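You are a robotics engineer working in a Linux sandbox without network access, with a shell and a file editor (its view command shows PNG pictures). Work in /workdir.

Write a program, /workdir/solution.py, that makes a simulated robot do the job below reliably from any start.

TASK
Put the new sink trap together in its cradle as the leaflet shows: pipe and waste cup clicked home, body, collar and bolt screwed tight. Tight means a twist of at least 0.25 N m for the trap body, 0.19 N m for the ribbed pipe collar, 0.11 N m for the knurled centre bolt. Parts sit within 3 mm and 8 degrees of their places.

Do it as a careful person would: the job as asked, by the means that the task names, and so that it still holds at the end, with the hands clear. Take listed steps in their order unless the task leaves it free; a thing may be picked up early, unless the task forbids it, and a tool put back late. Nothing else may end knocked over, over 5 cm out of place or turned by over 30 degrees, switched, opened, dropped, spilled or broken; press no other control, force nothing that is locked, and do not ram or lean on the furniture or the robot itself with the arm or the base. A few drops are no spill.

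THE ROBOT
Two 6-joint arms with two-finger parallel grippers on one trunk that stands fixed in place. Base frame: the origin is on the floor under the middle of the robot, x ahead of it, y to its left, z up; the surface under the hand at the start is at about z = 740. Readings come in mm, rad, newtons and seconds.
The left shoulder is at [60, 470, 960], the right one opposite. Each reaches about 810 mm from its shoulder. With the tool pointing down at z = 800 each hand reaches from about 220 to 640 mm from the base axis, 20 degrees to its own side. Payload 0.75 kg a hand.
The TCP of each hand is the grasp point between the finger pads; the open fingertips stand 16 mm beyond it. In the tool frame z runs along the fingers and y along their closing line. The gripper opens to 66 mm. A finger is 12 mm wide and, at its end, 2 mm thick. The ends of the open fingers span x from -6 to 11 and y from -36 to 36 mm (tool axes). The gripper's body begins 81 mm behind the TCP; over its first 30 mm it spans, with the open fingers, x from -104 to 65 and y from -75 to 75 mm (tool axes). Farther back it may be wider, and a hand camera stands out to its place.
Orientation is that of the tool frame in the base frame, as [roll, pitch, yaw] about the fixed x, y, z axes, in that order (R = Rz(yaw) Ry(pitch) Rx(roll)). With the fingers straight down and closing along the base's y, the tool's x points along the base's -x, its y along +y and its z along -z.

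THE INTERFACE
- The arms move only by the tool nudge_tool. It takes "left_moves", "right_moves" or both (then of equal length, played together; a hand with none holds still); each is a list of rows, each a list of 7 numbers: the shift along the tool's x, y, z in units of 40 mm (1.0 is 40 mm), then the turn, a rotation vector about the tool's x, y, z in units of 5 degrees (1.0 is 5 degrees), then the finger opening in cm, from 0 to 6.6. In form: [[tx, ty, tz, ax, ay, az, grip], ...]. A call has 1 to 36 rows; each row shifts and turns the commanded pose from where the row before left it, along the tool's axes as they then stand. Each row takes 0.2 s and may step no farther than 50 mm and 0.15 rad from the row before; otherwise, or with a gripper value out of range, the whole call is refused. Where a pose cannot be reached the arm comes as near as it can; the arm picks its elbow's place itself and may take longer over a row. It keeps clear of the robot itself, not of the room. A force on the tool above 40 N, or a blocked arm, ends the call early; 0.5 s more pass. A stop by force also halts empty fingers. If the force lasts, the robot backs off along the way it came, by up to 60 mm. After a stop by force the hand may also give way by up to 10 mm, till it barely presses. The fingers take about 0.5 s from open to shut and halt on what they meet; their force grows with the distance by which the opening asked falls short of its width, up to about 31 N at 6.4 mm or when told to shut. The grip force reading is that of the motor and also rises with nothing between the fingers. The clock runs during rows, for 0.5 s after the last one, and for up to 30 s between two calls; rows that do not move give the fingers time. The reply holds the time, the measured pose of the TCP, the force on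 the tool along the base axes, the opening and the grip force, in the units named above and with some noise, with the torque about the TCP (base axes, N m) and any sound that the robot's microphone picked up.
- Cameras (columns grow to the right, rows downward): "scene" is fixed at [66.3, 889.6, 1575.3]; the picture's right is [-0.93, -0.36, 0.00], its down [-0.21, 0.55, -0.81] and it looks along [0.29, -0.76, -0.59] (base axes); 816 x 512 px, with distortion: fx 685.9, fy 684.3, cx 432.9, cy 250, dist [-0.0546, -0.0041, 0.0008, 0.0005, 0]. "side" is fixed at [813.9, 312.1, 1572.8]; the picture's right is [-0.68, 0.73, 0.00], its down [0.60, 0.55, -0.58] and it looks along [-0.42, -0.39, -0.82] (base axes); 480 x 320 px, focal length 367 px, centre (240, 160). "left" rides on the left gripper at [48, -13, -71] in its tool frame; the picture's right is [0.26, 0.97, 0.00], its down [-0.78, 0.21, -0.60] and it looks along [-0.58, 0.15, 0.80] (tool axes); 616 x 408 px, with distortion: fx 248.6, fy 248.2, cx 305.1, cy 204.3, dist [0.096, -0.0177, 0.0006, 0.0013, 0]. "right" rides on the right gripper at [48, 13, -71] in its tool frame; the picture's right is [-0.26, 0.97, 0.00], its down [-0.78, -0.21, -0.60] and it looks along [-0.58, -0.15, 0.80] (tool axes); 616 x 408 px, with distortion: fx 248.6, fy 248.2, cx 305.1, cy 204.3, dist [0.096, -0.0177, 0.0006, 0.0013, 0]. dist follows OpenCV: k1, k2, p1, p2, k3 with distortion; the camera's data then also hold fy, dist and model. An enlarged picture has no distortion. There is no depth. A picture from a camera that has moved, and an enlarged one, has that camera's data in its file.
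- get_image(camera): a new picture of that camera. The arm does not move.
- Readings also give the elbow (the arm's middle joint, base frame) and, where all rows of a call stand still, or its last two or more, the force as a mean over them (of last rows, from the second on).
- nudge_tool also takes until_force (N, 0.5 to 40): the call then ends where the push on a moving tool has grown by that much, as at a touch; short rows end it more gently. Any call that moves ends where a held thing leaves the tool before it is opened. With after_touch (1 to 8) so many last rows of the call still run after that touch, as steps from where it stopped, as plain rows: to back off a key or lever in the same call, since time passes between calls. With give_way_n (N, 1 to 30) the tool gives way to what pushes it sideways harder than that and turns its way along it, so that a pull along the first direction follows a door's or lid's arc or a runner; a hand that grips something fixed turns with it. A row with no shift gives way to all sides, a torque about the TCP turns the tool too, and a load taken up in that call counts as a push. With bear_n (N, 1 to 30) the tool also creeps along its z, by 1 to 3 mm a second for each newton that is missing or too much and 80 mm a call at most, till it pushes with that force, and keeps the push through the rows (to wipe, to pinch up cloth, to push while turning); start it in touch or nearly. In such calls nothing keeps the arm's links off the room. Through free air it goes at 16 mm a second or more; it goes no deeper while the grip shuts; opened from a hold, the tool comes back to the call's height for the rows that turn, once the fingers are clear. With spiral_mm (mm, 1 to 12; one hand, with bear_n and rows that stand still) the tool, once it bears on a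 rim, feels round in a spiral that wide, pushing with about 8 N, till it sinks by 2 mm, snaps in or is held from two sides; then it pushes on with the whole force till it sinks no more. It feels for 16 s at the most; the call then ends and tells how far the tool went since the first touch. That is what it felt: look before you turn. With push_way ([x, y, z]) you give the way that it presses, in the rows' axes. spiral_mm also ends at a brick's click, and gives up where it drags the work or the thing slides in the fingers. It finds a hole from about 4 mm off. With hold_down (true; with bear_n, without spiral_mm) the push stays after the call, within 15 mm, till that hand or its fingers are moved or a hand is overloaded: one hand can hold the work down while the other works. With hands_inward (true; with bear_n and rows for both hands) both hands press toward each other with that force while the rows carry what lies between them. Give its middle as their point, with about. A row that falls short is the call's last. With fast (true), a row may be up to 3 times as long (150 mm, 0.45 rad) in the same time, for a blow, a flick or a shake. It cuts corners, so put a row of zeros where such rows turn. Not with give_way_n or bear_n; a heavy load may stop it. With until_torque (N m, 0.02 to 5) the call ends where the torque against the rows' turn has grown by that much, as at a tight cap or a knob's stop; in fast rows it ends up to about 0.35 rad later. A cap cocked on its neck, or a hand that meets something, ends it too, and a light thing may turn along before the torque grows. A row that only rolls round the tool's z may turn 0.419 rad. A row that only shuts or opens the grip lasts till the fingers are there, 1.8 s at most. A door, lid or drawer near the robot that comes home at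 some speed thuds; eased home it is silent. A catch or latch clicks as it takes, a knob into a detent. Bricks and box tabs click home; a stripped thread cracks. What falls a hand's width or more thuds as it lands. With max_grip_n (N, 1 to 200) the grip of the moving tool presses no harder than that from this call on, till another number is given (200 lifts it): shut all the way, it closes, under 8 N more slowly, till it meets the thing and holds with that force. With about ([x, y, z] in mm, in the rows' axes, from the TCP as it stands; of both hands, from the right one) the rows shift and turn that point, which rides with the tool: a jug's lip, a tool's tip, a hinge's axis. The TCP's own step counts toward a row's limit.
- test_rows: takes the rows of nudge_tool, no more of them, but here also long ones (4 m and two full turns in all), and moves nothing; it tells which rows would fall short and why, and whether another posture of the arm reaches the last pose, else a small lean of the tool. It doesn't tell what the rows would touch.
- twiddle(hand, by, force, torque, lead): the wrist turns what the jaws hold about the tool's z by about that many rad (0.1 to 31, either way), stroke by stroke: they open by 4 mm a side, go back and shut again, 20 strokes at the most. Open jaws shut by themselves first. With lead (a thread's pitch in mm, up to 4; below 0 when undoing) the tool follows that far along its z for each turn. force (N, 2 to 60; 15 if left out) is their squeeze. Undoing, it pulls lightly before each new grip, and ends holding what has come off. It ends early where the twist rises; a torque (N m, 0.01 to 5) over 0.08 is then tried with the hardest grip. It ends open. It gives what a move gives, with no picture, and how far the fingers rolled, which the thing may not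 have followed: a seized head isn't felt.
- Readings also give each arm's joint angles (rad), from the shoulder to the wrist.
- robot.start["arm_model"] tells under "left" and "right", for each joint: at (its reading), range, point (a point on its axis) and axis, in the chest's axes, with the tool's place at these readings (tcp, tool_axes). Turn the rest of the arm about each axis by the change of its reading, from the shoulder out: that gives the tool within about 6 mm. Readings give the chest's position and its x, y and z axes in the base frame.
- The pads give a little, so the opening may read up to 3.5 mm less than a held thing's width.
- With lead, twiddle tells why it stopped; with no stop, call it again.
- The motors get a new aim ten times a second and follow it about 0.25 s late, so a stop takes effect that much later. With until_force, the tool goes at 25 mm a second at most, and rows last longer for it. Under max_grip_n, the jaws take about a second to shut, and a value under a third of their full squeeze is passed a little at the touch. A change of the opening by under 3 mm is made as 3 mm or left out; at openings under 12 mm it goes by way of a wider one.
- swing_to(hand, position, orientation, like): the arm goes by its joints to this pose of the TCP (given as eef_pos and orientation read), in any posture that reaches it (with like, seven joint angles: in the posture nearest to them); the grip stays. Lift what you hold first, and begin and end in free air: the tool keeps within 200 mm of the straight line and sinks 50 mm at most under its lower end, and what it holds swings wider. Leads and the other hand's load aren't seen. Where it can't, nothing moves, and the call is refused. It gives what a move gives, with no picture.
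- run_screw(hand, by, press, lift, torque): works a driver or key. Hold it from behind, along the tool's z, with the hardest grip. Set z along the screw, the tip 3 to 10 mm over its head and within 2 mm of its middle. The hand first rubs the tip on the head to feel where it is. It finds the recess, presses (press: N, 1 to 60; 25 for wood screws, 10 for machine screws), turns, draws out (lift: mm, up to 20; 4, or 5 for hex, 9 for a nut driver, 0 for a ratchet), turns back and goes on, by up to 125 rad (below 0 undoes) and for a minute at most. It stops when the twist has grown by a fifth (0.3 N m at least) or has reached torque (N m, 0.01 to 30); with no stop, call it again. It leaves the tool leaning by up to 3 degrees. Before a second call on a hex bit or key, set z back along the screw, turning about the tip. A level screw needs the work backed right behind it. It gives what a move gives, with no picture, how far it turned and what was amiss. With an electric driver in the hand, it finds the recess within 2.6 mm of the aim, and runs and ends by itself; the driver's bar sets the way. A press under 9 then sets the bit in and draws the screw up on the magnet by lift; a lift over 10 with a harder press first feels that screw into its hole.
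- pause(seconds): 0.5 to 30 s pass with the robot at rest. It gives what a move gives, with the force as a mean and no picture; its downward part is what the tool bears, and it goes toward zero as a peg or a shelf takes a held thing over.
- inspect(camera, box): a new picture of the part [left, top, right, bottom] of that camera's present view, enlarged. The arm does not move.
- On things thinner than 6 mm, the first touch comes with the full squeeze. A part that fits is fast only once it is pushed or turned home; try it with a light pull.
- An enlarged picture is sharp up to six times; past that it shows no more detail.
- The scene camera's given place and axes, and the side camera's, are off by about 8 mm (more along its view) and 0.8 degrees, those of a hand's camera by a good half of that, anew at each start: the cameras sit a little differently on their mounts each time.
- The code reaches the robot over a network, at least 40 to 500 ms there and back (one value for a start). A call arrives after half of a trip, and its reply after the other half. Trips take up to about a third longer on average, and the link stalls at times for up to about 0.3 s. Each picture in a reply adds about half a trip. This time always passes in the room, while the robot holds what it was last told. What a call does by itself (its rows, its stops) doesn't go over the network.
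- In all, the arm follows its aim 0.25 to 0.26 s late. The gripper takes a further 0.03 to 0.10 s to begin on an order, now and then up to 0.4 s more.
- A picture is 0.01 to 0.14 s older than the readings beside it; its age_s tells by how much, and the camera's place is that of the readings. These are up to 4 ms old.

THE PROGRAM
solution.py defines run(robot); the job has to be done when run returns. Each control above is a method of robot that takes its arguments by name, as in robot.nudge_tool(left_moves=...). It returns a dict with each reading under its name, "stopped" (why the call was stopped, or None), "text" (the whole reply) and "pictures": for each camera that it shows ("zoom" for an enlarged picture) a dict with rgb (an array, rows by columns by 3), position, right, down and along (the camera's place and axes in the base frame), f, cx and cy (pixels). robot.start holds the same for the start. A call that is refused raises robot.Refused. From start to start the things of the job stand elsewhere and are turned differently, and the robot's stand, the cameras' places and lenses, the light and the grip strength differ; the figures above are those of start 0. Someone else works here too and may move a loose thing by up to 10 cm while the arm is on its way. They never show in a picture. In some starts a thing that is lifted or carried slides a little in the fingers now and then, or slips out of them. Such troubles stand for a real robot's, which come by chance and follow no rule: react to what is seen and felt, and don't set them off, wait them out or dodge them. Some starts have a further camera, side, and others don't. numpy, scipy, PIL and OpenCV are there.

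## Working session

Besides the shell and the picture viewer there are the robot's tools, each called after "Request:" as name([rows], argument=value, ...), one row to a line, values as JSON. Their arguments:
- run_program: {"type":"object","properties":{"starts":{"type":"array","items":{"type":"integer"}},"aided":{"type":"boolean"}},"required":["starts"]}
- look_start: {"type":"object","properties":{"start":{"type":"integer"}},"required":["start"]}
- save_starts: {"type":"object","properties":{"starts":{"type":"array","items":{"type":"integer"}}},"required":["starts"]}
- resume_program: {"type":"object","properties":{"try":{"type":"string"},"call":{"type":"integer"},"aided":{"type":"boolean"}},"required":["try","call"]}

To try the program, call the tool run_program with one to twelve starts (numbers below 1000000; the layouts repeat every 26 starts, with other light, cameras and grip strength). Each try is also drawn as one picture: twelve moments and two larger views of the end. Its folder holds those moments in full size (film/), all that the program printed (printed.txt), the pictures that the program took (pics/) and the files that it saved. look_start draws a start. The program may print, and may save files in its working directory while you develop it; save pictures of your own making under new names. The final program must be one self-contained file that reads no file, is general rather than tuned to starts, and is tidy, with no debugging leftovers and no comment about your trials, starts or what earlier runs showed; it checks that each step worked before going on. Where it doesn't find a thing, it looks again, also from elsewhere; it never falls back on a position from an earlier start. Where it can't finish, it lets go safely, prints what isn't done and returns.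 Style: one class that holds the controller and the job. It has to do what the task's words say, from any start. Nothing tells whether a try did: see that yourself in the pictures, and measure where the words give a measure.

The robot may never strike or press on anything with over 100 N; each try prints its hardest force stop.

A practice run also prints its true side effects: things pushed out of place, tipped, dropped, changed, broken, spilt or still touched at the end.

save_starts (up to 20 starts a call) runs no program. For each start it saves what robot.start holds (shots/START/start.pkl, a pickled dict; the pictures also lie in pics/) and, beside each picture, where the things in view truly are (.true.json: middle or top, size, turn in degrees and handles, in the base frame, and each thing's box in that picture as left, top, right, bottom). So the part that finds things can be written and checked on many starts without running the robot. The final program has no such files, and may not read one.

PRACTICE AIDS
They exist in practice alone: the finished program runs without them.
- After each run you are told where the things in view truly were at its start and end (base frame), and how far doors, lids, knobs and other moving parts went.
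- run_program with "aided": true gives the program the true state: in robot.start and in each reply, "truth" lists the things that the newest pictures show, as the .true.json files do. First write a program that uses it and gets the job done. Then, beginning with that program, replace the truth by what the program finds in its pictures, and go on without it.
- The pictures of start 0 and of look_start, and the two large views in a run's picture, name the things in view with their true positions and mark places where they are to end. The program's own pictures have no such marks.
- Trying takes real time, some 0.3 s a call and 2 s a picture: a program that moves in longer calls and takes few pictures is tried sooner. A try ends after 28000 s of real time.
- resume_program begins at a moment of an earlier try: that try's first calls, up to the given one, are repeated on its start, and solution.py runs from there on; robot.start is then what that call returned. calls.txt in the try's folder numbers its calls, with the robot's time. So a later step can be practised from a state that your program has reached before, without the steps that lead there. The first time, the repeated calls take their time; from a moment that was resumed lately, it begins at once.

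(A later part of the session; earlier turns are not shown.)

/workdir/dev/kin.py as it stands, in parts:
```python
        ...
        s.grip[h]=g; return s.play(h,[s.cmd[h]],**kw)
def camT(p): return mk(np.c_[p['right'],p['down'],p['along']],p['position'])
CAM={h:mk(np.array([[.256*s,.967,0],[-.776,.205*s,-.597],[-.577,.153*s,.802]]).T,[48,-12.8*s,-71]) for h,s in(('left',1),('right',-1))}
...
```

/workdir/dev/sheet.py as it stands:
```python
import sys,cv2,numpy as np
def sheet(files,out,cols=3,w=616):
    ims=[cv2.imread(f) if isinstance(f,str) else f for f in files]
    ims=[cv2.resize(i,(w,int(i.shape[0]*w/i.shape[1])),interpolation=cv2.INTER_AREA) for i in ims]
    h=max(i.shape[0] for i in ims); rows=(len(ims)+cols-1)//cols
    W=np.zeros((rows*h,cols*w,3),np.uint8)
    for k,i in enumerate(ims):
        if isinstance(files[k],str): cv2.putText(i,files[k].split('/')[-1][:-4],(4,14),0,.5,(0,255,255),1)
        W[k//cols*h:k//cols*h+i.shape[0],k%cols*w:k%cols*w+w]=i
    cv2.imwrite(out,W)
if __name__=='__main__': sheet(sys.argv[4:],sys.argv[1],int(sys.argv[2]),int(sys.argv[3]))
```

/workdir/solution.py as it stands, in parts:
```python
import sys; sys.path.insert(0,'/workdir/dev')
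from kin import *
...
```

View /workdir/pics/a.png

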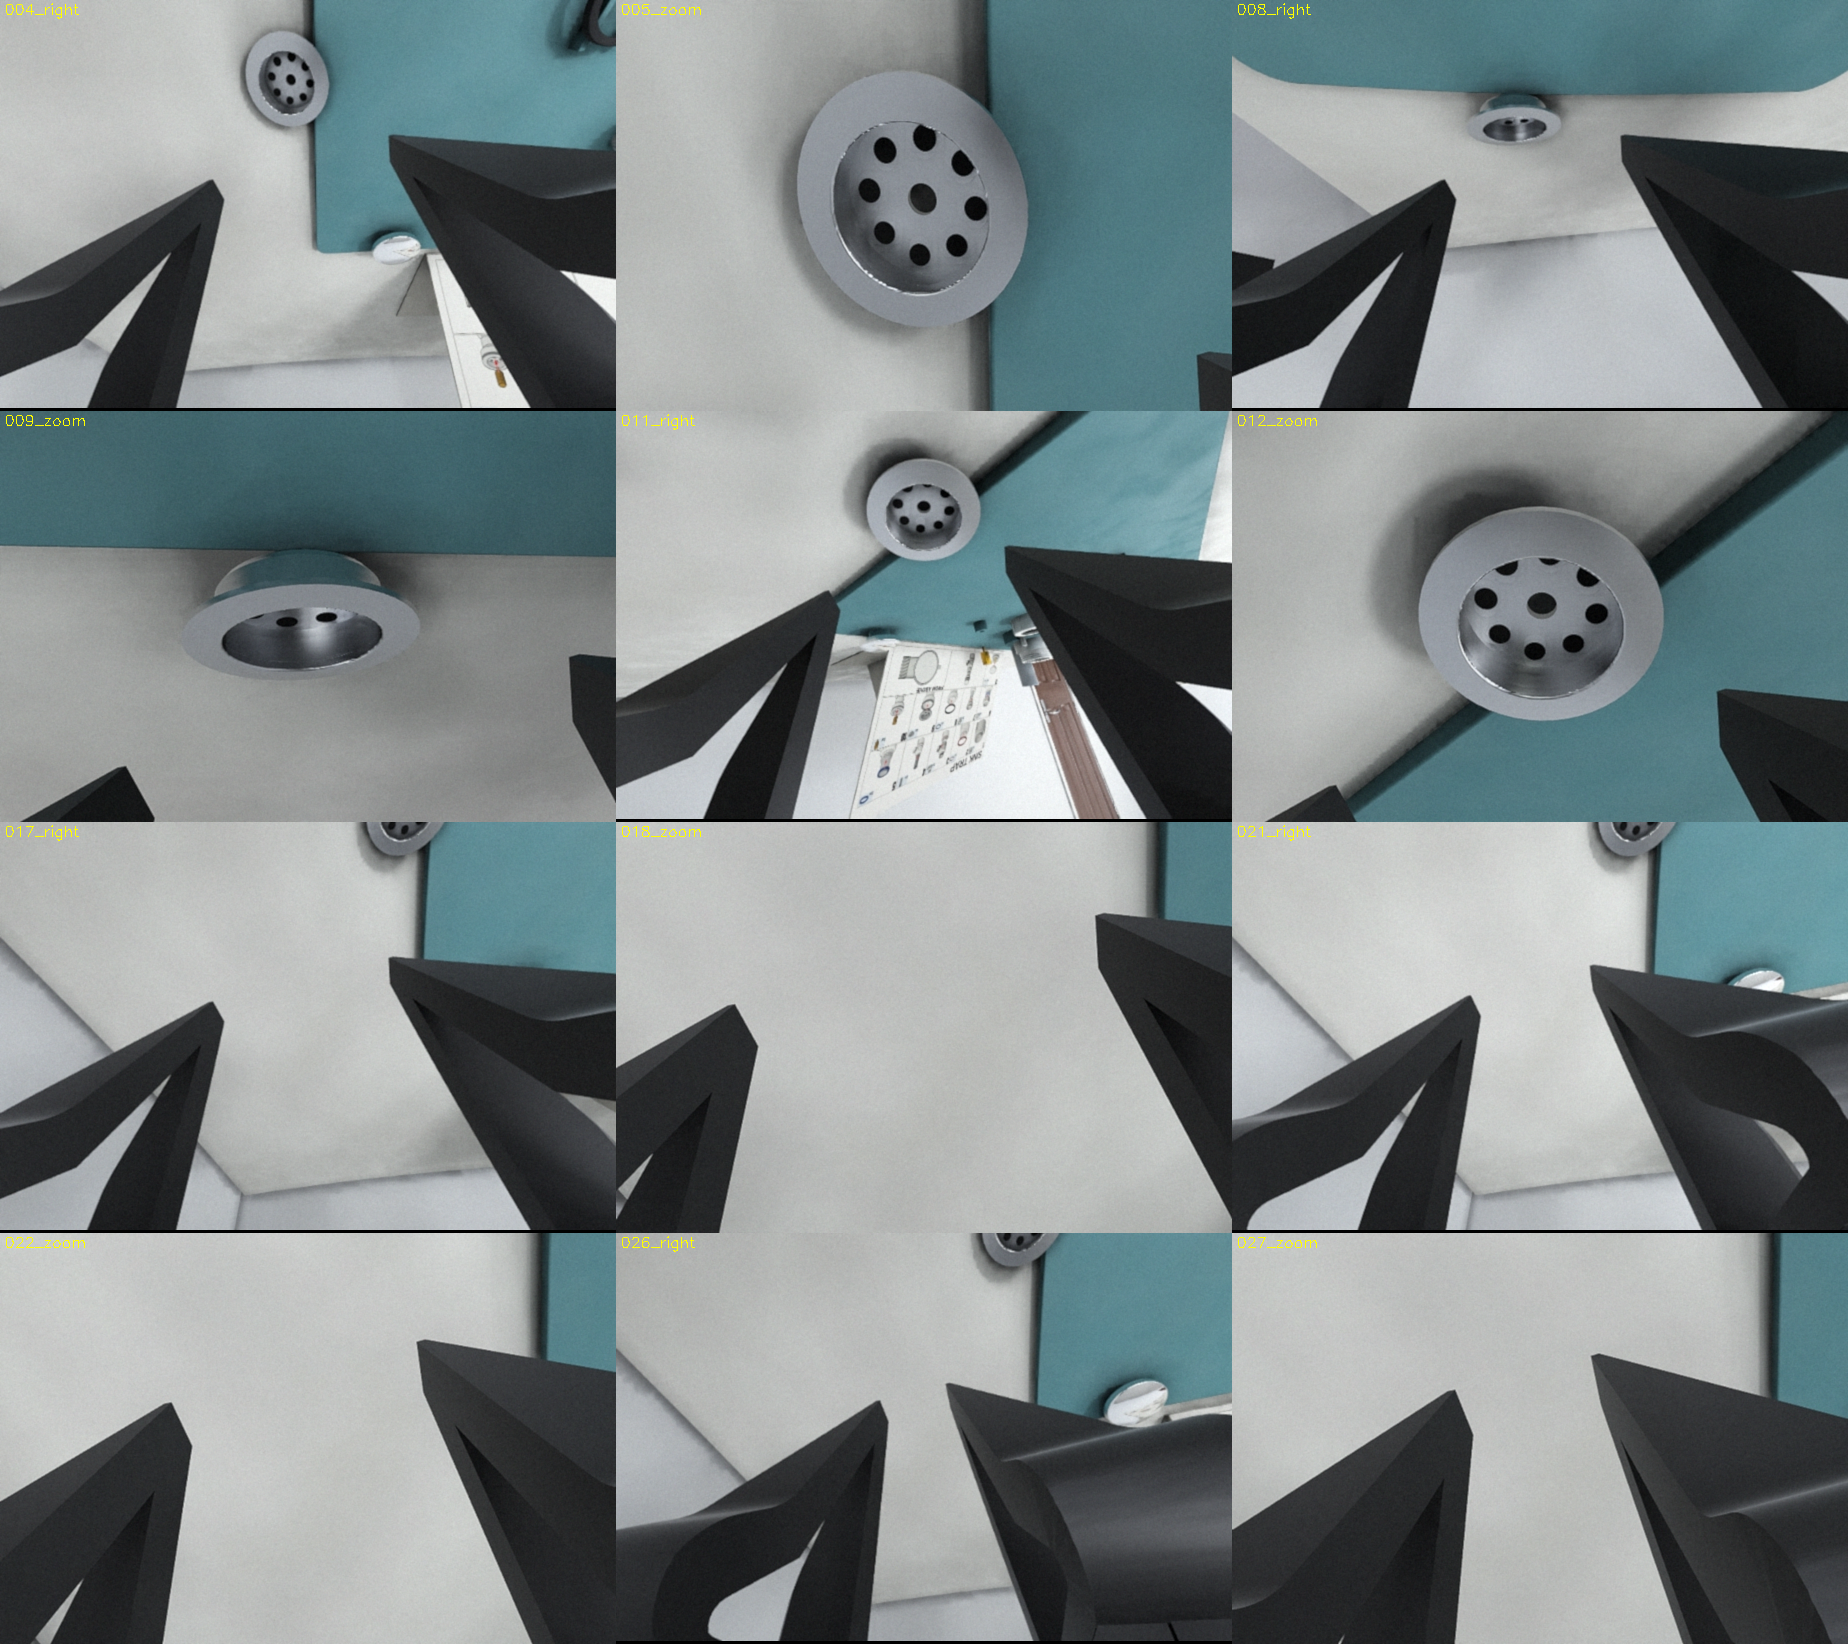

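View /workdir/pics/b.png

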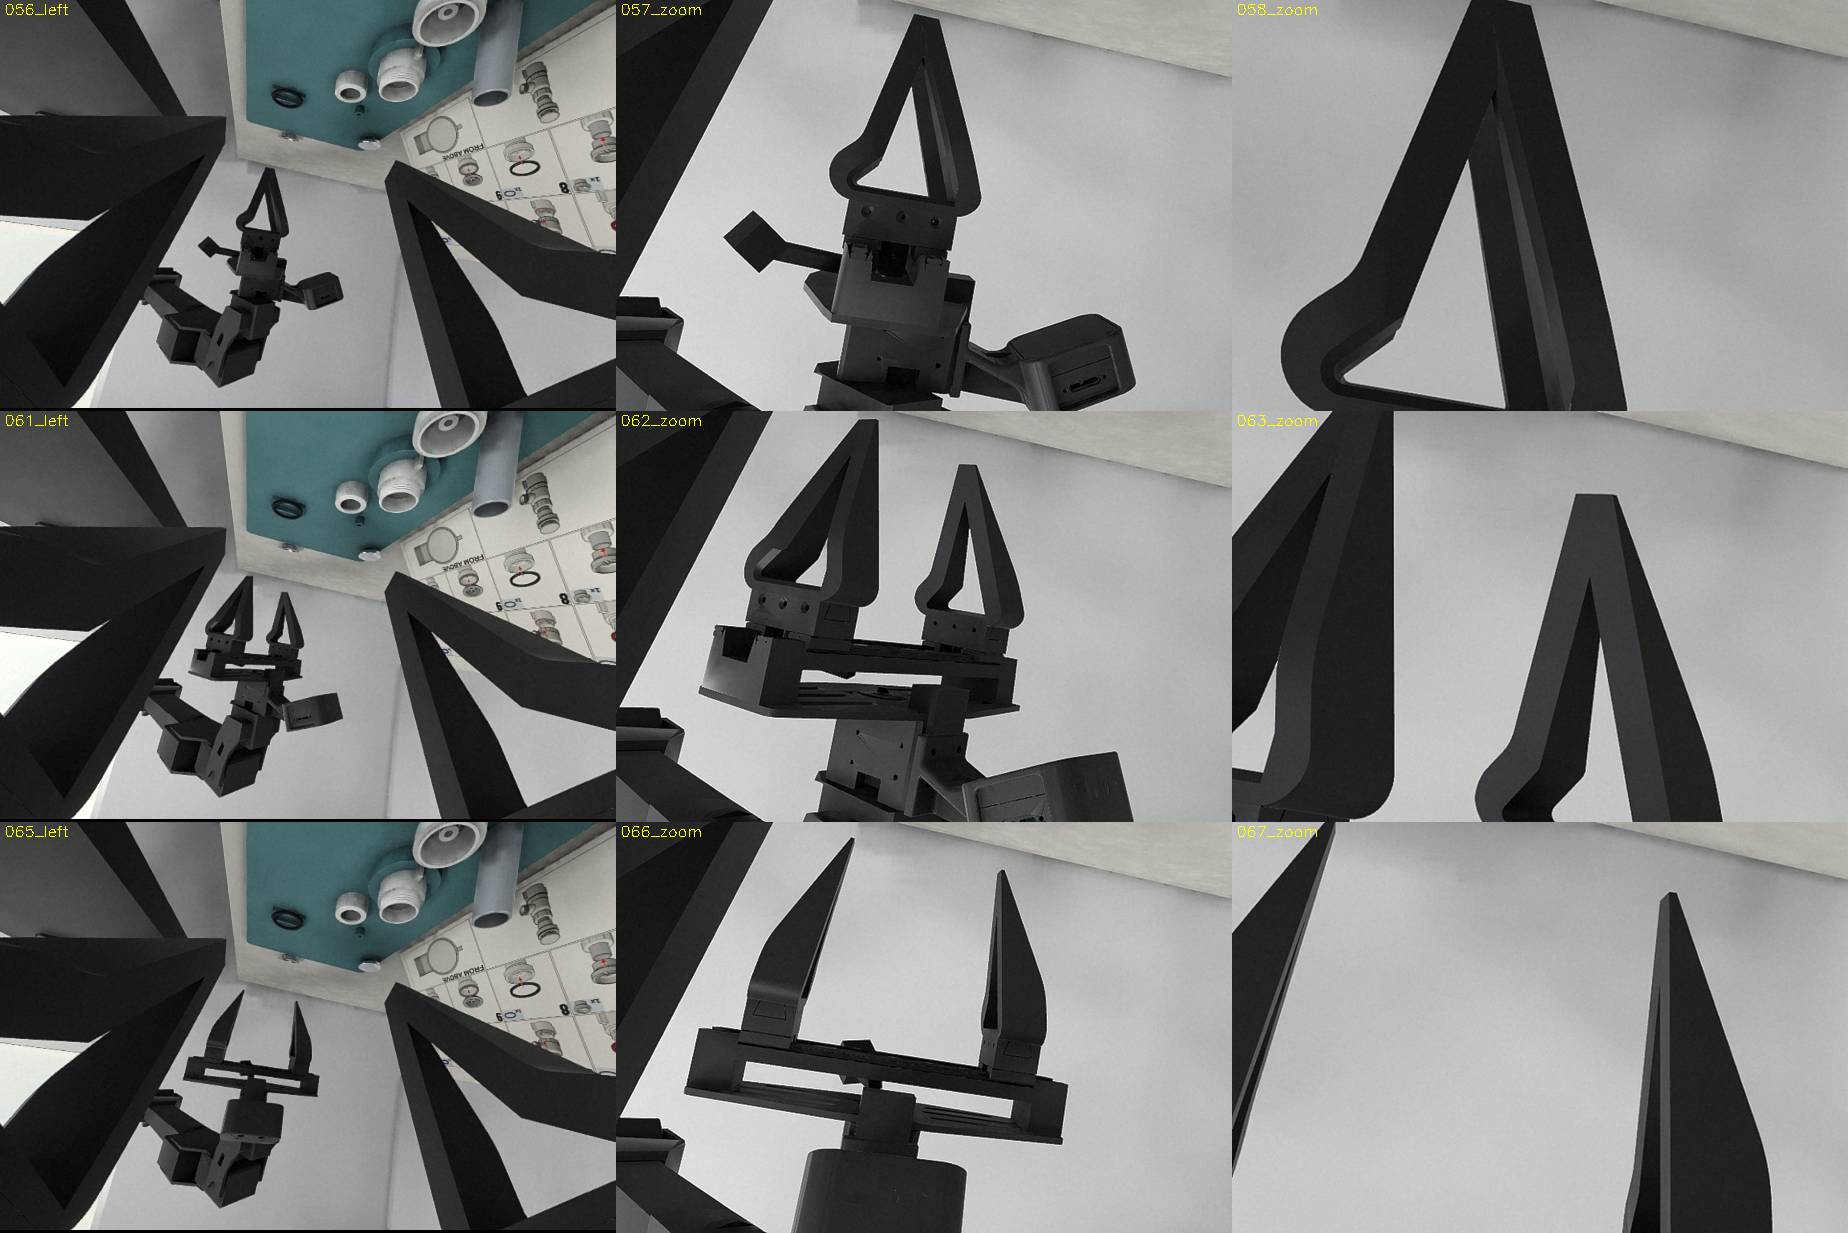

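```bash
cd /workdir; mkdir -p src; cat > src/a_geom.py <<'E'
import itertools
from types import SimpleNamespace as Record

import cv2
import numpy as np
from scipy.spatial.transform import Rotation

DEG = np.pi / 180
X, Y, Z = np.eye(3)


# ---------------------------------------------------------------- poses

def turn(vector):
    """Rotation matrix of a rotation vector."""
    return cv2.Rodrigues(np.asarray(vector, float))[0]


def turn_vector(matrix):
    return Rotation.from_matrix(matrix[:3, :3]).as_rotvec()


def pose(place=(0, 0, 0), axes=np.eye(3)):
    result = np.eye(4)
    result[:3, :3], result[:3, 3] = axes, place
    return result


def inverse(a):
    return pose(-a[:3, :3].T @ a[:3, 3], a[:3, :3].T)


def carry(a, points):
    return np.asarray(points, float) @ a[:3, :3].T + a[:3, 3]


def shifted(a, by):
    return pose(a[:3, 3] + by, a[:3, :3])


def turned(a, vector, about):
    rotation = turn(vector)
    return pose(about + rotation @ (a[:3, 3] - about), rotation @ a[:3, :3])


def norm(v):
    return np.linalg.norm(v, axis=-1)


def unit(v):
    return v / np.maximum(norm(v), 1e-9)[..., None]


def wrap(angle):
    return (angle + np.pi) % (2 * np.pi) - np.pi


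def swing(a, b):
    """The shortest turn that takes the direction a to the direction b."""
    axis = np.cross(a, b)
    if norm(axis) < 1e-9 and a @ b < 0:
        return np.pi * unit(np.cross(a, X if abs(a[0]) < 0.7 else Y))
    return unit(axis) * np.arctan2(norm(axis), a @ b)


def heading(v):
    return np.arctan2(v[1], v[0])


def lean(a):
    """The angle between a pose's z axis and the vertical."""
    return np.arccos(np.clip(a[2, 2], -1, 1))


def between(a, b, share):
    rotation = turn(share * turn_vector(b[:3, :3] @ a[:3, :3].T))
    return pose(a[:3, 3] + share * (b[:3, 3] - a[:3, 3]), rotation @ a[:3, :3])
E
cat > src/b_vision.py <<'E'


# ---------------------------------------------------------------- solids and their outlines

def lathe(section, colour, at=np.eye(4)):
    """A solid of revolution. The section runs counter-clockwise through (radius, height, marks);
    'c' marks a crease that shows as an edge, 'x' a face after it whose outline is not to be trusted."""
    corners = np.array([c[:2] for c in section], float)
    marks = [c[2] if len(c) > 2 else '' for c in section]
    sides = np.roll(corners, -1, 0) - corners
    return Record(corners=corners, sides=sides, normals=unit(sides[:, ::-1] * (1, -1)), at=at, colour=colour,
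                  crease=np.array(['c' in m for m in marks]), plain=np.array(['x' not in m for m in marks]),
                  planes=None)


def prism(bottom, top, colour, at=np.eye(4), skip=()):
    """A convex solid between two polygons; skip names edges ('b0', 't1', 's2', ...) that don't show."""
    bottom, top = np.array(bottom, float), np.array(top, float)
    n, middle = len(bottom), (bottom.mean(0) + top.mean(0)) / 2
    faces = [(bottom[i], bottom[(i + 1) % n], top[i]) for i in range(n)] + [bottom[:3], top[:3]]
    normals = unit(np.array([np.cross(b - a, c - a) for a, b, c in faces]))
    normals *= np.sign([normal @ (face[0] - middle) for normal, face in zip(normals, faces)])[:, None]
    edges = []
    for i in range(n):
        j = (i + 1) % n
        for name, edge in (('b', (bottom[i], bottom[j], i, n)), ('t', (top[i], top[j], i, n + 1)),
                           ('s', (bottom[i], top[i], i, (i - 1) % n))):
            if name not in skip and f'{name}{i}' not in skip:
                edges.append(edge)
    return Record(normals=normals, planes=np.array([normal @ face[0] for normal, face in zip(normals, faces)]),
                  edges=edges, at=at, colour=colour)


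def solid_outline(solid, eye, spacing):
    """Rows of point, tangent, outward normal and 1 (contour) or 0 (crease), all in the solid's frame."""
    rows = [np.zeros((0, 10))]
    if solid.planes is not None:
        facing = solid.normals @ eye > solid.planes
        for a, b, first, second in solid.edges:
            if facing[first] != facing[second]:
                count = int(norm(b - a) / spacing) + 2
                share = (np.arange(count)[:, None] + 0.5) / count
                tail = np.r_[unit(b - a), unit(solid.normals[first] + solid.normals[second]), 1]
                rows.append(np.c_[a + share * (b - a), np.tile(tail, (count, 1))])
        return np.concatenate(rows)
    away, bearing = np.hypot(*eye[:2]) + 1e-6, heading(eye)
    for i, (r, z) in enumerate(solid.corners):
        before, after = solid.normals[i - 1], solid.normals[i]
        if r > 0 and (solid.crease[i] or (solid.plain[i] and solid.plain[i - 1])):
            angle = np.linspace(-np.pi, np.pi, int(2 * np.pi * r / spacing) + 6, endpoint=False)
            front = [n[0] * (away * np.cos(angle) - r) + n[1] * (eye[2] - z) > 0 for n in (before, after)]
            contour = (front[0] != front[1]) & (before[0] * after[1] - before[1] * after[0] > 0)
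            keep = contour | (front[0] & front[1] & solid.crease[i])
            c, s, out = np.cos(angle + bearing), np.sin(angle + bearing), unit(before + after)
            rows.append(np.c_[r * c, r * s, z + 0 * c, -s, c, 0 * c,
                              out[0] * c, out[0] * s, out[1] + 0 * c, contour][keep])
        if solid.plain[i] and after[0] > 0.05:
            cosine = (r - after[1] * (eye[2] - z) / after[0]) / away
            count = int(norm(solid.sides[i]) / spacing + 0.5)
            if abs(cosine) < 1 and count:
                along = solid.corners[i] + (np.arange(count)[:, None] + 0.5) / count * solid.sides[i]
                for angle in bearing + np.arccos(cosine) * np.array([1, -1]):
                    spin = np.array([[np.cos(angle), np.sin(angle), 0], Z])
                    tail = np.r_[unit(solid.sides[i]) @ spin, after @ spin, 1]
                    rows.append(np.c_[along @ spin, np.tile(tail, (count, 1))])
    return np.concatenate(rows)


def blocked(solid, points, eye):
    """Which of the points the solid hides from the eye, all in the solid's frame."""
    rays = eye - points
    with np.errstate(divide='ignore', invalid='ignore'):
        if solid.planes is not None:
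            slope = rays @ solid.normals.T
            cut = (solid.planes - points @ solid.normals.T) / slope
            enter = np.where(slope < 0, cut, 0).max(1, initial=0)
            return enter < np.where(slope > 0, cut, 1).min(1, initial=1)
        rise = np.where(np.abs(solid.sides[:, 1]) < 1e-3, 1e-3, solid.sides[:, 1])
        taper, height = solid.sides[:, 0] / rise, points[:, 2:] - solid.corners[:, 1]
        r, growth = solid.corners[:, 0] + taper * height, taper * rays[:, 2:]
        a = (rays[:, :2] ** 2).sum(1)[:, None] - growth ** 2
        b = (rays[:, :2] * points[:, :2]).sum(1)[:, None] - r * growth
        root = np.sqrt(b * b - a * ((points[:, :2] ** 2).sum(1)[:, None] - r * r))
        hit = np.zeros(len(points), bool)
        for t in ((root - b) / a, (-root - b) / a):
            share = (height + t * rays[:, 2:]) / rise
            hit |= ((t > 0) & (t < 1) & (share >= 0) & (share <= 1)).any(1)
    return hit


def placed(solids, at):
    """Copies of the solids, moved by a pose."""
    return [Record(**{**vars(solid), 'at': at @ solid.at}) for solid in solids]


def outline(solids, view, spacing, others=()):
    """The edge points that the view should show of the solids, with the others in the way."""
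    eye, rows, colours = view.pose[:3, 3], [], []
    for solid in solids:
        part = solid_outline(solid, carry(inverse(solid.at), eye), spacing)
        axes = solid.at[:3, :3].T
        rows.append(np.c_[carry(solid.at, part[:, :3]), part[:, 3:6] @ axes, part[:, 6:9] @ axes, part[:, 9]])
        colours += [solid.colour] * len(part)
    rows, colours = np.concatenate(rows), np.array(colours, int)
    whole = len(rows)
    keep = in_picture(view, rows[:, :3], 3)
    rows, colours = rows[keep], colours[keep]
    for group, margin in ((solids, 0), (others, 0.6)):
        for solid in group:
            back = inverse(solid.at)
            keep = ~blocked(solid, carry(back, rows[:, :3] + (0.1 + margin) * rows[:, 6:9]), carry(back, eye))
            rows, colours = rows[keep], colours[keep]
    pixels = project(view, rows[:, :3])
    along = unit(project(view, rows[:, :3] + 0.1 * rows[:, 3:6]) - pixels)
    across = along[:, ::-1] * (1, -1)
    across *= np.where(((project(view, rows[:, :3] + 0.1 * rows[:, 6:9]) - pixels) * across).sum(1) < 0, -1, 1)[:, None]
    return Record(points=rows[:, :3], pixels=pixels, across=across, contour=rows[:, 9] > 0, colours=colours,
                  whole=whole)


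# ---------------------------------------------------------------- pictures

WHITE, STEEL, RED, BLUE, BLACK, BRASS, TEAL, CHROME = range(8)


def make_view(picture):
    axes = Rotation.from_matrix(np.c_[picture['right'], picture['down'], picture['along']]).as_matrix()
    given = pose(picture['position'], axes)
    lens = np.zeros(5) if picture.get('dist') is None else np.asarray(picture['dist'], float)
    return Record(given=given, pose=given, focal=np.array([picture['f'], picture.get('fy') or picture['f']]),
                  centre=np.array([picture['cx'], picture['cy']]) - 0.5, lens=lens,
                  rgb=np.asarray(picture['rgb'])[..., :3].astype(np.float32), cache={},
                  size=np.array(np.shape(picture['rgb'])[1::-1]))


def project(view, points):
    local = carry(inverse(view.pose), points)
    flat = np.clip(local[..., :2] / np.maximum(local[..., 2:], 1e-3), -20, 20)
    if view.lens.any():
        k1, k2, p1, p2, k3 = view.lens
        x, y = flat[..., 0], flat[..., 1]
        r2 = np.minimum(x * x + y * y, 3.0)
        gain = 1 + r2 * (k1 + r2 * (k2 + r2 * k3))
        flat = np.stack([x * gain + 2 * p1 * x * y + p2 * (r2 + 2 * x * x),
                         y * gain + p1 * (r2 + 2 * y * y) + 2 * p2 * x * y], -1)
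    return flat * view.focal + view.centre


def in_picture(view, points, border=0):
    pixels = project(view, points)
    ahead = (points - view.pose[:3, 3]) @ view.pose[:3, 2] > 10
    return ahead & (pixels > border).all(-1) & (pixels < view.size - 1 - border).all(-1)


def ground(view, pixels, height):
    """Where the lines of sight through the pixels meet a level plane."""
    camera = np.array([[view.focal[0], 0, view.centre[0]], [0, view.focal[1], view.centre[1]], [0, 0, 1]])
    flat = cv2.undistortPoints(np.asarray(pixels, float).reshape(-1, 1, 2), camera, view.lens)[:, 0]
    rays = np.c_[flat, np.ones(len(flat))] @ view.pose[:3, :3].T
    return view.pose[:3, 3] + rays * ((height - view.pose[2, 3]) / np.minimum(rays[:, 2:], -1e-3))


def likeness(rgb, colour):
    """How well, from 0 to 1, the pixels suit a material."""
    r, g, b = np.moveaxis(np.log(rgb + 12), -1, 0)
    light, cool = (r + g + b) / 3, (g + b) / 2 - r
    if colour in (WHITE, STEEL):
        fit = np.minimum((0.42 - np.abs(cool)) / 0.2, (light - (3.9 if colour == WHITE else 3.6)) / 0.5)
    elif colour == RED:
        fit = (r - np.maximum(g, b) - 0.15) / 0.3
    elif colour == BLUE:
        fit = (b - np.maximum(g, r) - 0.2) / 0.25
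    elif colour == BLACK:
        fit = np.minimum((0.3 - cool) / 0.15, (4.6 - light) / 0.4)
    elif colour == BRASS:
        fit = ((r + g) / 2 - b - 0.15) / 0.3
    elif colour == TEAL:
        fit = np.minimum((cool - 0.15) / 0.15, (0.35 - np.abs(b - g)) / 0.1)
    else:
        fit = np.ones_like(light)
    return np.clip(fit, 0, 1)


def smoothed(view, blur):
    key = round(np.log2(blur) * 2)
    if key not in view.cache:
        view.cache[key] = cv2.GaussianBlur(view.rgb, (0, 0), 2 ** (key / 2))
    return view.cache[key]


def sample(image, pixels):
    return cv2.remap(image, pixels.astype(np.float32), None, cv2.INTER_LINEAR, borderMode=cv2.BORDER_REPLICATE)


def edge_strength(view, edges, step, reach):
    """The strength, from 0 to 1, of a suitable edge at each step along each point's normal, and its raw slope."""
    image = smoothed(view, max(0.5, 0.6 * step))
    offsets = step * np.arange(-reach - 3, reach + 2)
    line = edges.pixels[:, None] + offsets[:, None] * edges.across[:, None]
    sideways = step * edges.across[:, None, ::-1] * (1, -1)
    strips = [sample(image, line + k * sideways) for k in (-1.2, 0, 1.2)]
    rgb = sum(strips) / 3
    tone = np.sqrt(rgb + 8)
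    slope = norm(tone[:, 4:] - tone[:, 2:-2])
    stray = norm(np.sqrt(strips[0] + 8) - np.sqrt(strips[2] + 8))[:, 3:-1]
    strength = np.maximum(slope - 0.6 * stray, 0) ** 2
    strength = strength / (strength + 0.5 ** 2)
    for colour in set(edges.colours):
        chosen = (edges.colours == colour) & edges.contour
        strength[chosen] *= 0.15 + 0.85 * likeness(rgb[chosen, 1:-3], colour)
    return strength, slope


def motion(view, edges, about):
    """Pixels that each edge point moves for a shift and a turn of its solid about a point."""
    flow = np.stack([project(view, edges.points + 0.01 * axis) - edges.pixels for axis in (X, Y, Z)], -1) / 0.01
    return np.concatenate([flow, np.cross((edges.points - about)[:, None], flow)], -1)


def pixel_size(view, point):
    """The width of a pixel at the point, in mm."""
    return max((point - view.pose[:3, 3]) @ view.pose[:3, 2], 20) / view.focal[0]
E
cat > src/c_fit.py <<'E'


# ---------------------------------------------------------------- fitting solids to pictures

def edge_maps(view, step):
    """The picture at a coarser step, and its edge strength across each of eight directions."""
    key = ('maps', step)
    if key not in view.cache:
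        size = np.maximum(view.size // step, 4).astype(int)
        image = smoothed(view, max(0.5, 0.5 * step))
        rgb = cv2.warpAffine(image, np.array([[1 / step, 0, 0], [0, 1 / step, 0]]), tuple(size))
        tone = np.sqrt(rgb + 8)
        dx, dy = (cv2.Sobel(tone, cv2.CV_32F, *order) / 4 for order in ((1, 0), (0, 1)))
        slopes = np.array([norm(dx * np.cos(a) + dy * np.sin(a)) for a in np.arange(8) * np.pi / 8], np.float32)
        maps = np.maximum(slopes - 0.8 * np.roll(slopes, 4, 0), 0) ** 2
        maps = 0.6 * maps / (maps + 0.6 ** 2) + 0.4 * maps / (maps + 3.0 ** 2)
        maps[:, [0, -1]] = maps[:, :, [0, -1]] = 0.15
        view.cache[key] = rgb, maps
    return view.cache[key]


def match(view, edges, pixels, step):
    """The mean edge strength for each of many placings (first axis) of the edge points."""
    rgb, maps = edge_maps(view, step)
    height, width = maps.shape[1:]

    def index(at):
        at = np.rint(at / step).astype(np.int32)
        return np.clip(at[..., 1], 0, height - 1) * width + np.clip(at[..., 0], 0, width - 1)

    direction = np.rint(np.arctan2(edges.across[:, 1], edges.across[:, 0]) / (np.pi / 8)).astype(int) % 8
    strength = maps.ravel()[direction * height * width + index(pixels)]
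    for colour in set(edges.colours):
        key = ('like', step, colour)
        if key not in view.cache:
            view.cache[key] = (0.15 + 0.85 * likeness(rgb, colour)).ravel()
        chosen = edges.colours == colour
        inside = pixels[:, chosen] - 1.3 * step * edges.across[chosen] * edges.contour[chosen, None]
        strength[:, chosen] *= view.cache[key][index(inside)]
    return strength.mean(1)


def moved(at, change, about):
    return shifted(turned(at, change[3:], about), change[:3])


def freedom(shift, tilt, spin=0.0, axes=np.eye(3)):
    """Columns of one standard deviation each: shifts in mm and turns in degrees along the given axes."""
    result = np.zeros((6, 6))
    result[:3, :3] = axes * shift
    result[3:, 3:] = axes * (np.r_[np.ones(2) * tilt, spin] * DEG)
    return result


def search(solids, at, view, loose, about, others, count=3):
    """The few most promising poses within the freedom, by random trials that close in on the best."""
    size = pixel_size(view, about)
    edges = outline(placed(solids, at), view, max(3.0, 3 * size), others)
    if len(edges.points) < 12:
        return []
    flow = motion(view, edges, about) @ loose
    spread = np.sqrt(((flow * edges.across[..., None]).sum(1) ** 2).mean(0))
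    random = np.random.default_rng(0)
    fine = 2 ** max(0, round(np.log2(0.6 / size)))
    coarse = int(np.clip(2 ** round(np.log2(max(spread.max() / 5, 1))), fine, max(fine, 2 ** int(np.log2(2.6 / size + 1)))))
    flow = flow.reshape(-1, 6).astype(np.float32)

    def rate(trials, step):
        pixels = edges.pixels.astype(np.float32) + (trials.astype(np.float32) @ flow.T).reshape(len(trials), -1, 2)
        return match(view, edges, pixels, step) - 0.004 * (trials ** 2).sum(1)

    trials = random.normal(size=(2500, 6)) * np.where(spread > 0.4 * spread.max(), 1.25, 0.8)
    trials[0] = 0
    for step, keep in ((coarse, 40), (coarse, 24), (max(fine, coarse // 2), 12), (fine, 12)):
        trials = trials[np.argsort(-rate(trials, step))]
        best = []
        for trial in trials[:600]:
            if len(best) < keep and (not best or norm((np.array(best) - trial) @ flow.T).min() > 1.5 * step * np.sqrt(len(edges.points))):
                best.append(trial)
        best = np.array(best)
        jitter = random.normal(size=(len(best), 50, 6)) * np.minimum(1.0 * step / np.maximum(spread, 1e-6), 0.6)
        jitter[:, 0] = 0
        tried = best[:, None] + jitter
        scores = rate(tried.reshape(-1, 6), step).reshape(len(best), -1)
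        trials = np.take_along_axis(tried, np.argsort(-scores, 1)[:, :3, None], 1).reshape(-1, 6)
    return [loose @ trial for trial in best[:count]]


def refine(solids, at, views, loose, about, others, start=np.zeros(6), widths=(0.9, 0.5, 0.3, 0.2)):
    """Least squares on the nearest edges, within narrowing widths (mm)."""
    state = np.linalg.lstsq(loose, start, rcond=1e-6)[0]
    result = Record(pose=at, score=0.0, count=0, seen=0.0, spread=loose @ loose.T, strain=0.0)
    for width in widths:
        now = moved(at, loose @ state, about)
        pivot = about + (loose @ state)[:3]
        batches, whole = [], 0
        for view in views:
            size = pixel_size(view, pivot)
            edges = outline(placed(solids, now), view, max(1.5, 2 * size), others)
            whole += edges.whole
            if len(edges.points):
                step = max(0.8, 0.55 * width / size)
                strength, slope = edge_strength(view, edges, step, 6)
                left, middle, right = slope[:, :-2], slope[:, 1:-1], slope[:, 2:]
                peak = (middle >= left) & (middle > right)
                where = np.arange(-5, 6) + np.where(peak, (left - right) / np.minimum(2 * (left - 2 * middle + right), -1e-6), 0)
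                weight = peak * strength[:, 1:-1]
                batches.append(((motion(view, edges, pivot) * edges.across[..., None]).sum(1) @ loose / step,
                                where, weight, weight * np.sqrt(middle / (slope.max(1, keepdims=True) + 1e-6))))
        if sum(len(batch[0]) for batch in batches) < 12:
            return result
        slopes, where, strength, weight = (np.concatenate(column) for column in zip(*batches))
        rows, change = np.arange(len(where)), np.zeros(6)
        for sigma in (2.2, 1.6, 1.2, 0.9, 0.9):
            miss = where - (slopes @ change)[:, None]
            votes = weight * np.exp(-0.5 * (miss / sigma) ** 2)
            pick = votes.argmax(1)
            trust = votes[rows, pick] * 0.25
            normal = slopes.T @ (slopes * trust[:, None]) + np.eye(6)
            change = np.linalg.solve(normal, slopes.T @ (trust * where[rows, pick]) - state)
        state = state + change
        support = (strength * np.exp(-0.5 * (miss / 1.0) ** 2)).max(1)
        result = Record(pose=moved(at, loose @ state, about), score=float(support.mean()), count=len(rows),
                        seen=len(rows) / max(whole, 1), spread=loose @ np.linalg.solve(normal, loose.T),
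                        strain=float(state @ state))
    return result


def fit(solids, at, views, loose, centre=(0, 0, 0), others=()):
    """The pose near a guess at which the solids' outline best suits the views."""
    about = carry(at, centre)
    starts = [np.zeros(6)] + search(solids, at, views[0], loose, about, others)
    rough = [refine(solids, at, views, loose, about, others, start, (0.9, 0.5)) for start in starts]
    best = max(rough, key=lambda r: r.score - 0.004 * r.strain)
    start = np.r_[carry(best.pose, centre) - about, turn_vector(best.pose[:3, :3] @ at[:3, :3].T)]
    return refine(solids, at, views, loose, about, others, start, (0.5, 0.3, 0.2))
E
cat > dev/common.py <<'E'
import sys,json,glob,pickle,os,time
import numpy as np, cv2
sys.path.insert(0,'/workdir/dev')
from sheet import sheet
def load_src(g,upto='y'):
    for f in sorted(glob.glob('/workdir/src/*.py')):
        if os.path.basename(f)[0]<=upto: exec(compile(open(f).read(),f,'exec'),g)
load_src(globals())
np.set_printoptions(precision=2,suppress=True,linewidth=160)
def load(png):
    j=json.load(open(png[:-4]+'.json')); j['rgb']=cv2.imread(png)[...,::-1]; v=make_view(j); v.name=png; return v
def truth(s):
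    d={}
    for f in glob.glob(f'/workdir/shots/{s}/pics/*.true.json'):
        for t in json.load(open(f))['things']: d[t['name']]=t
    return d
def draw(v,groups,others=(),scale=1,text='',spacing=1.5):
    im=cv2.resize(v.rgb[...,::-1].astype(np.uint8),None,fx=scale,fy=scale,interpolation=cv2.INTER_CUBIC)
    cols=[(255,0,255),(0,255,0),(0,160,255),(255,255,0),(0,0,255),(255,100,0),(0,255,255)]
    for k,s in enumerate(groups):
        e=outline(s,v,max(spacing,3*pixel_size(v,s[0].at[:3,3])),others)
        for p in e.pixels: cv2.circle(im,tuple(int(x*16) for x in (p+.5)*scale-.5),14,cols[k%7],-1,cv2.LINE_AA,4)
    if text: cv2.putText(im,text,(4,16),0,.5,(0,255,255),1)
    return im
CAMN={h:pose([48,-12.8*s,-71],Rotation.from_matrix(np.array([[.256*s,.967,0],[-.776,.205*s,-.597],[-.577,.153*s,.802]]).T).as_matrix()) for h,s in(('left',1),('right',-1))}
E
cat > dev/t_finger.py <<'E'
from common import *
def fingers(gap,p):
    x0,x1,x2,x3,t,t2,y0,y2,zt=p
    out=[]
    for s in (1,-1):
        g=gap/2
        out.append(prism([(x2,s*(g+y2),-22),(x3,s*(g+y2),-22),(x3,s*(g+t2),-22),(x2,s*(g+t2),-22)],[(x0,s*(g+y0),zt),(x1,s*(g+y0),zt),(x1,s*(g+t),zt),(x0,s*(g+t),zt)],BLACK,skip=('b',)))
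    return out
p=[-2,6,-11,17,1.5,11,0,0,16]
ims=[]
for n,h,g in (('017_right','right',66.1),('026_right','right',24.9),('037_left','left',66.1),('046_left','left',24.9)):
    v=load(f'/workdir/runs/007_start0/pics/{n}.png'); v.pose=CAMN[h]
    r=fit(fingers(g,p),np.eye(4),[v],freedom(4,.5,.5,),centre=CAMN[h][:3,3])
    print(n,r.score,r.count,r.pose[:3,3],turn_vector(r.pose)/DEG)
    ims.append(draw(v,[fingers(g,p),placed(fingers(g,p),r.pose)],scale=1.5))
sheet(ims,'/workdir/pics/a.png',2,924)
E
cd dev && time python3 t_finger.py
```

```text
017_right 0.6986584829389557 134 [ 2.34 -0.78 -3.6 ] [ 0.37  0.33 -0.29]
026_right 0.5807225822885279 127 [ 3.36 -0.48 -5.  ] [ 0.54  0.05 -0.41]
037_left 0.5876966762754599 134 [6.13 0.35 3.28] [-0.1   0.45 -0.03]
046_left 0.43471052145861017 134 [ 8.11 -0.42 -1.11] [ 0.09  0.42 -0.05]
real	0m1.196s
user	0m1.482s
sys	0m0.128s
```

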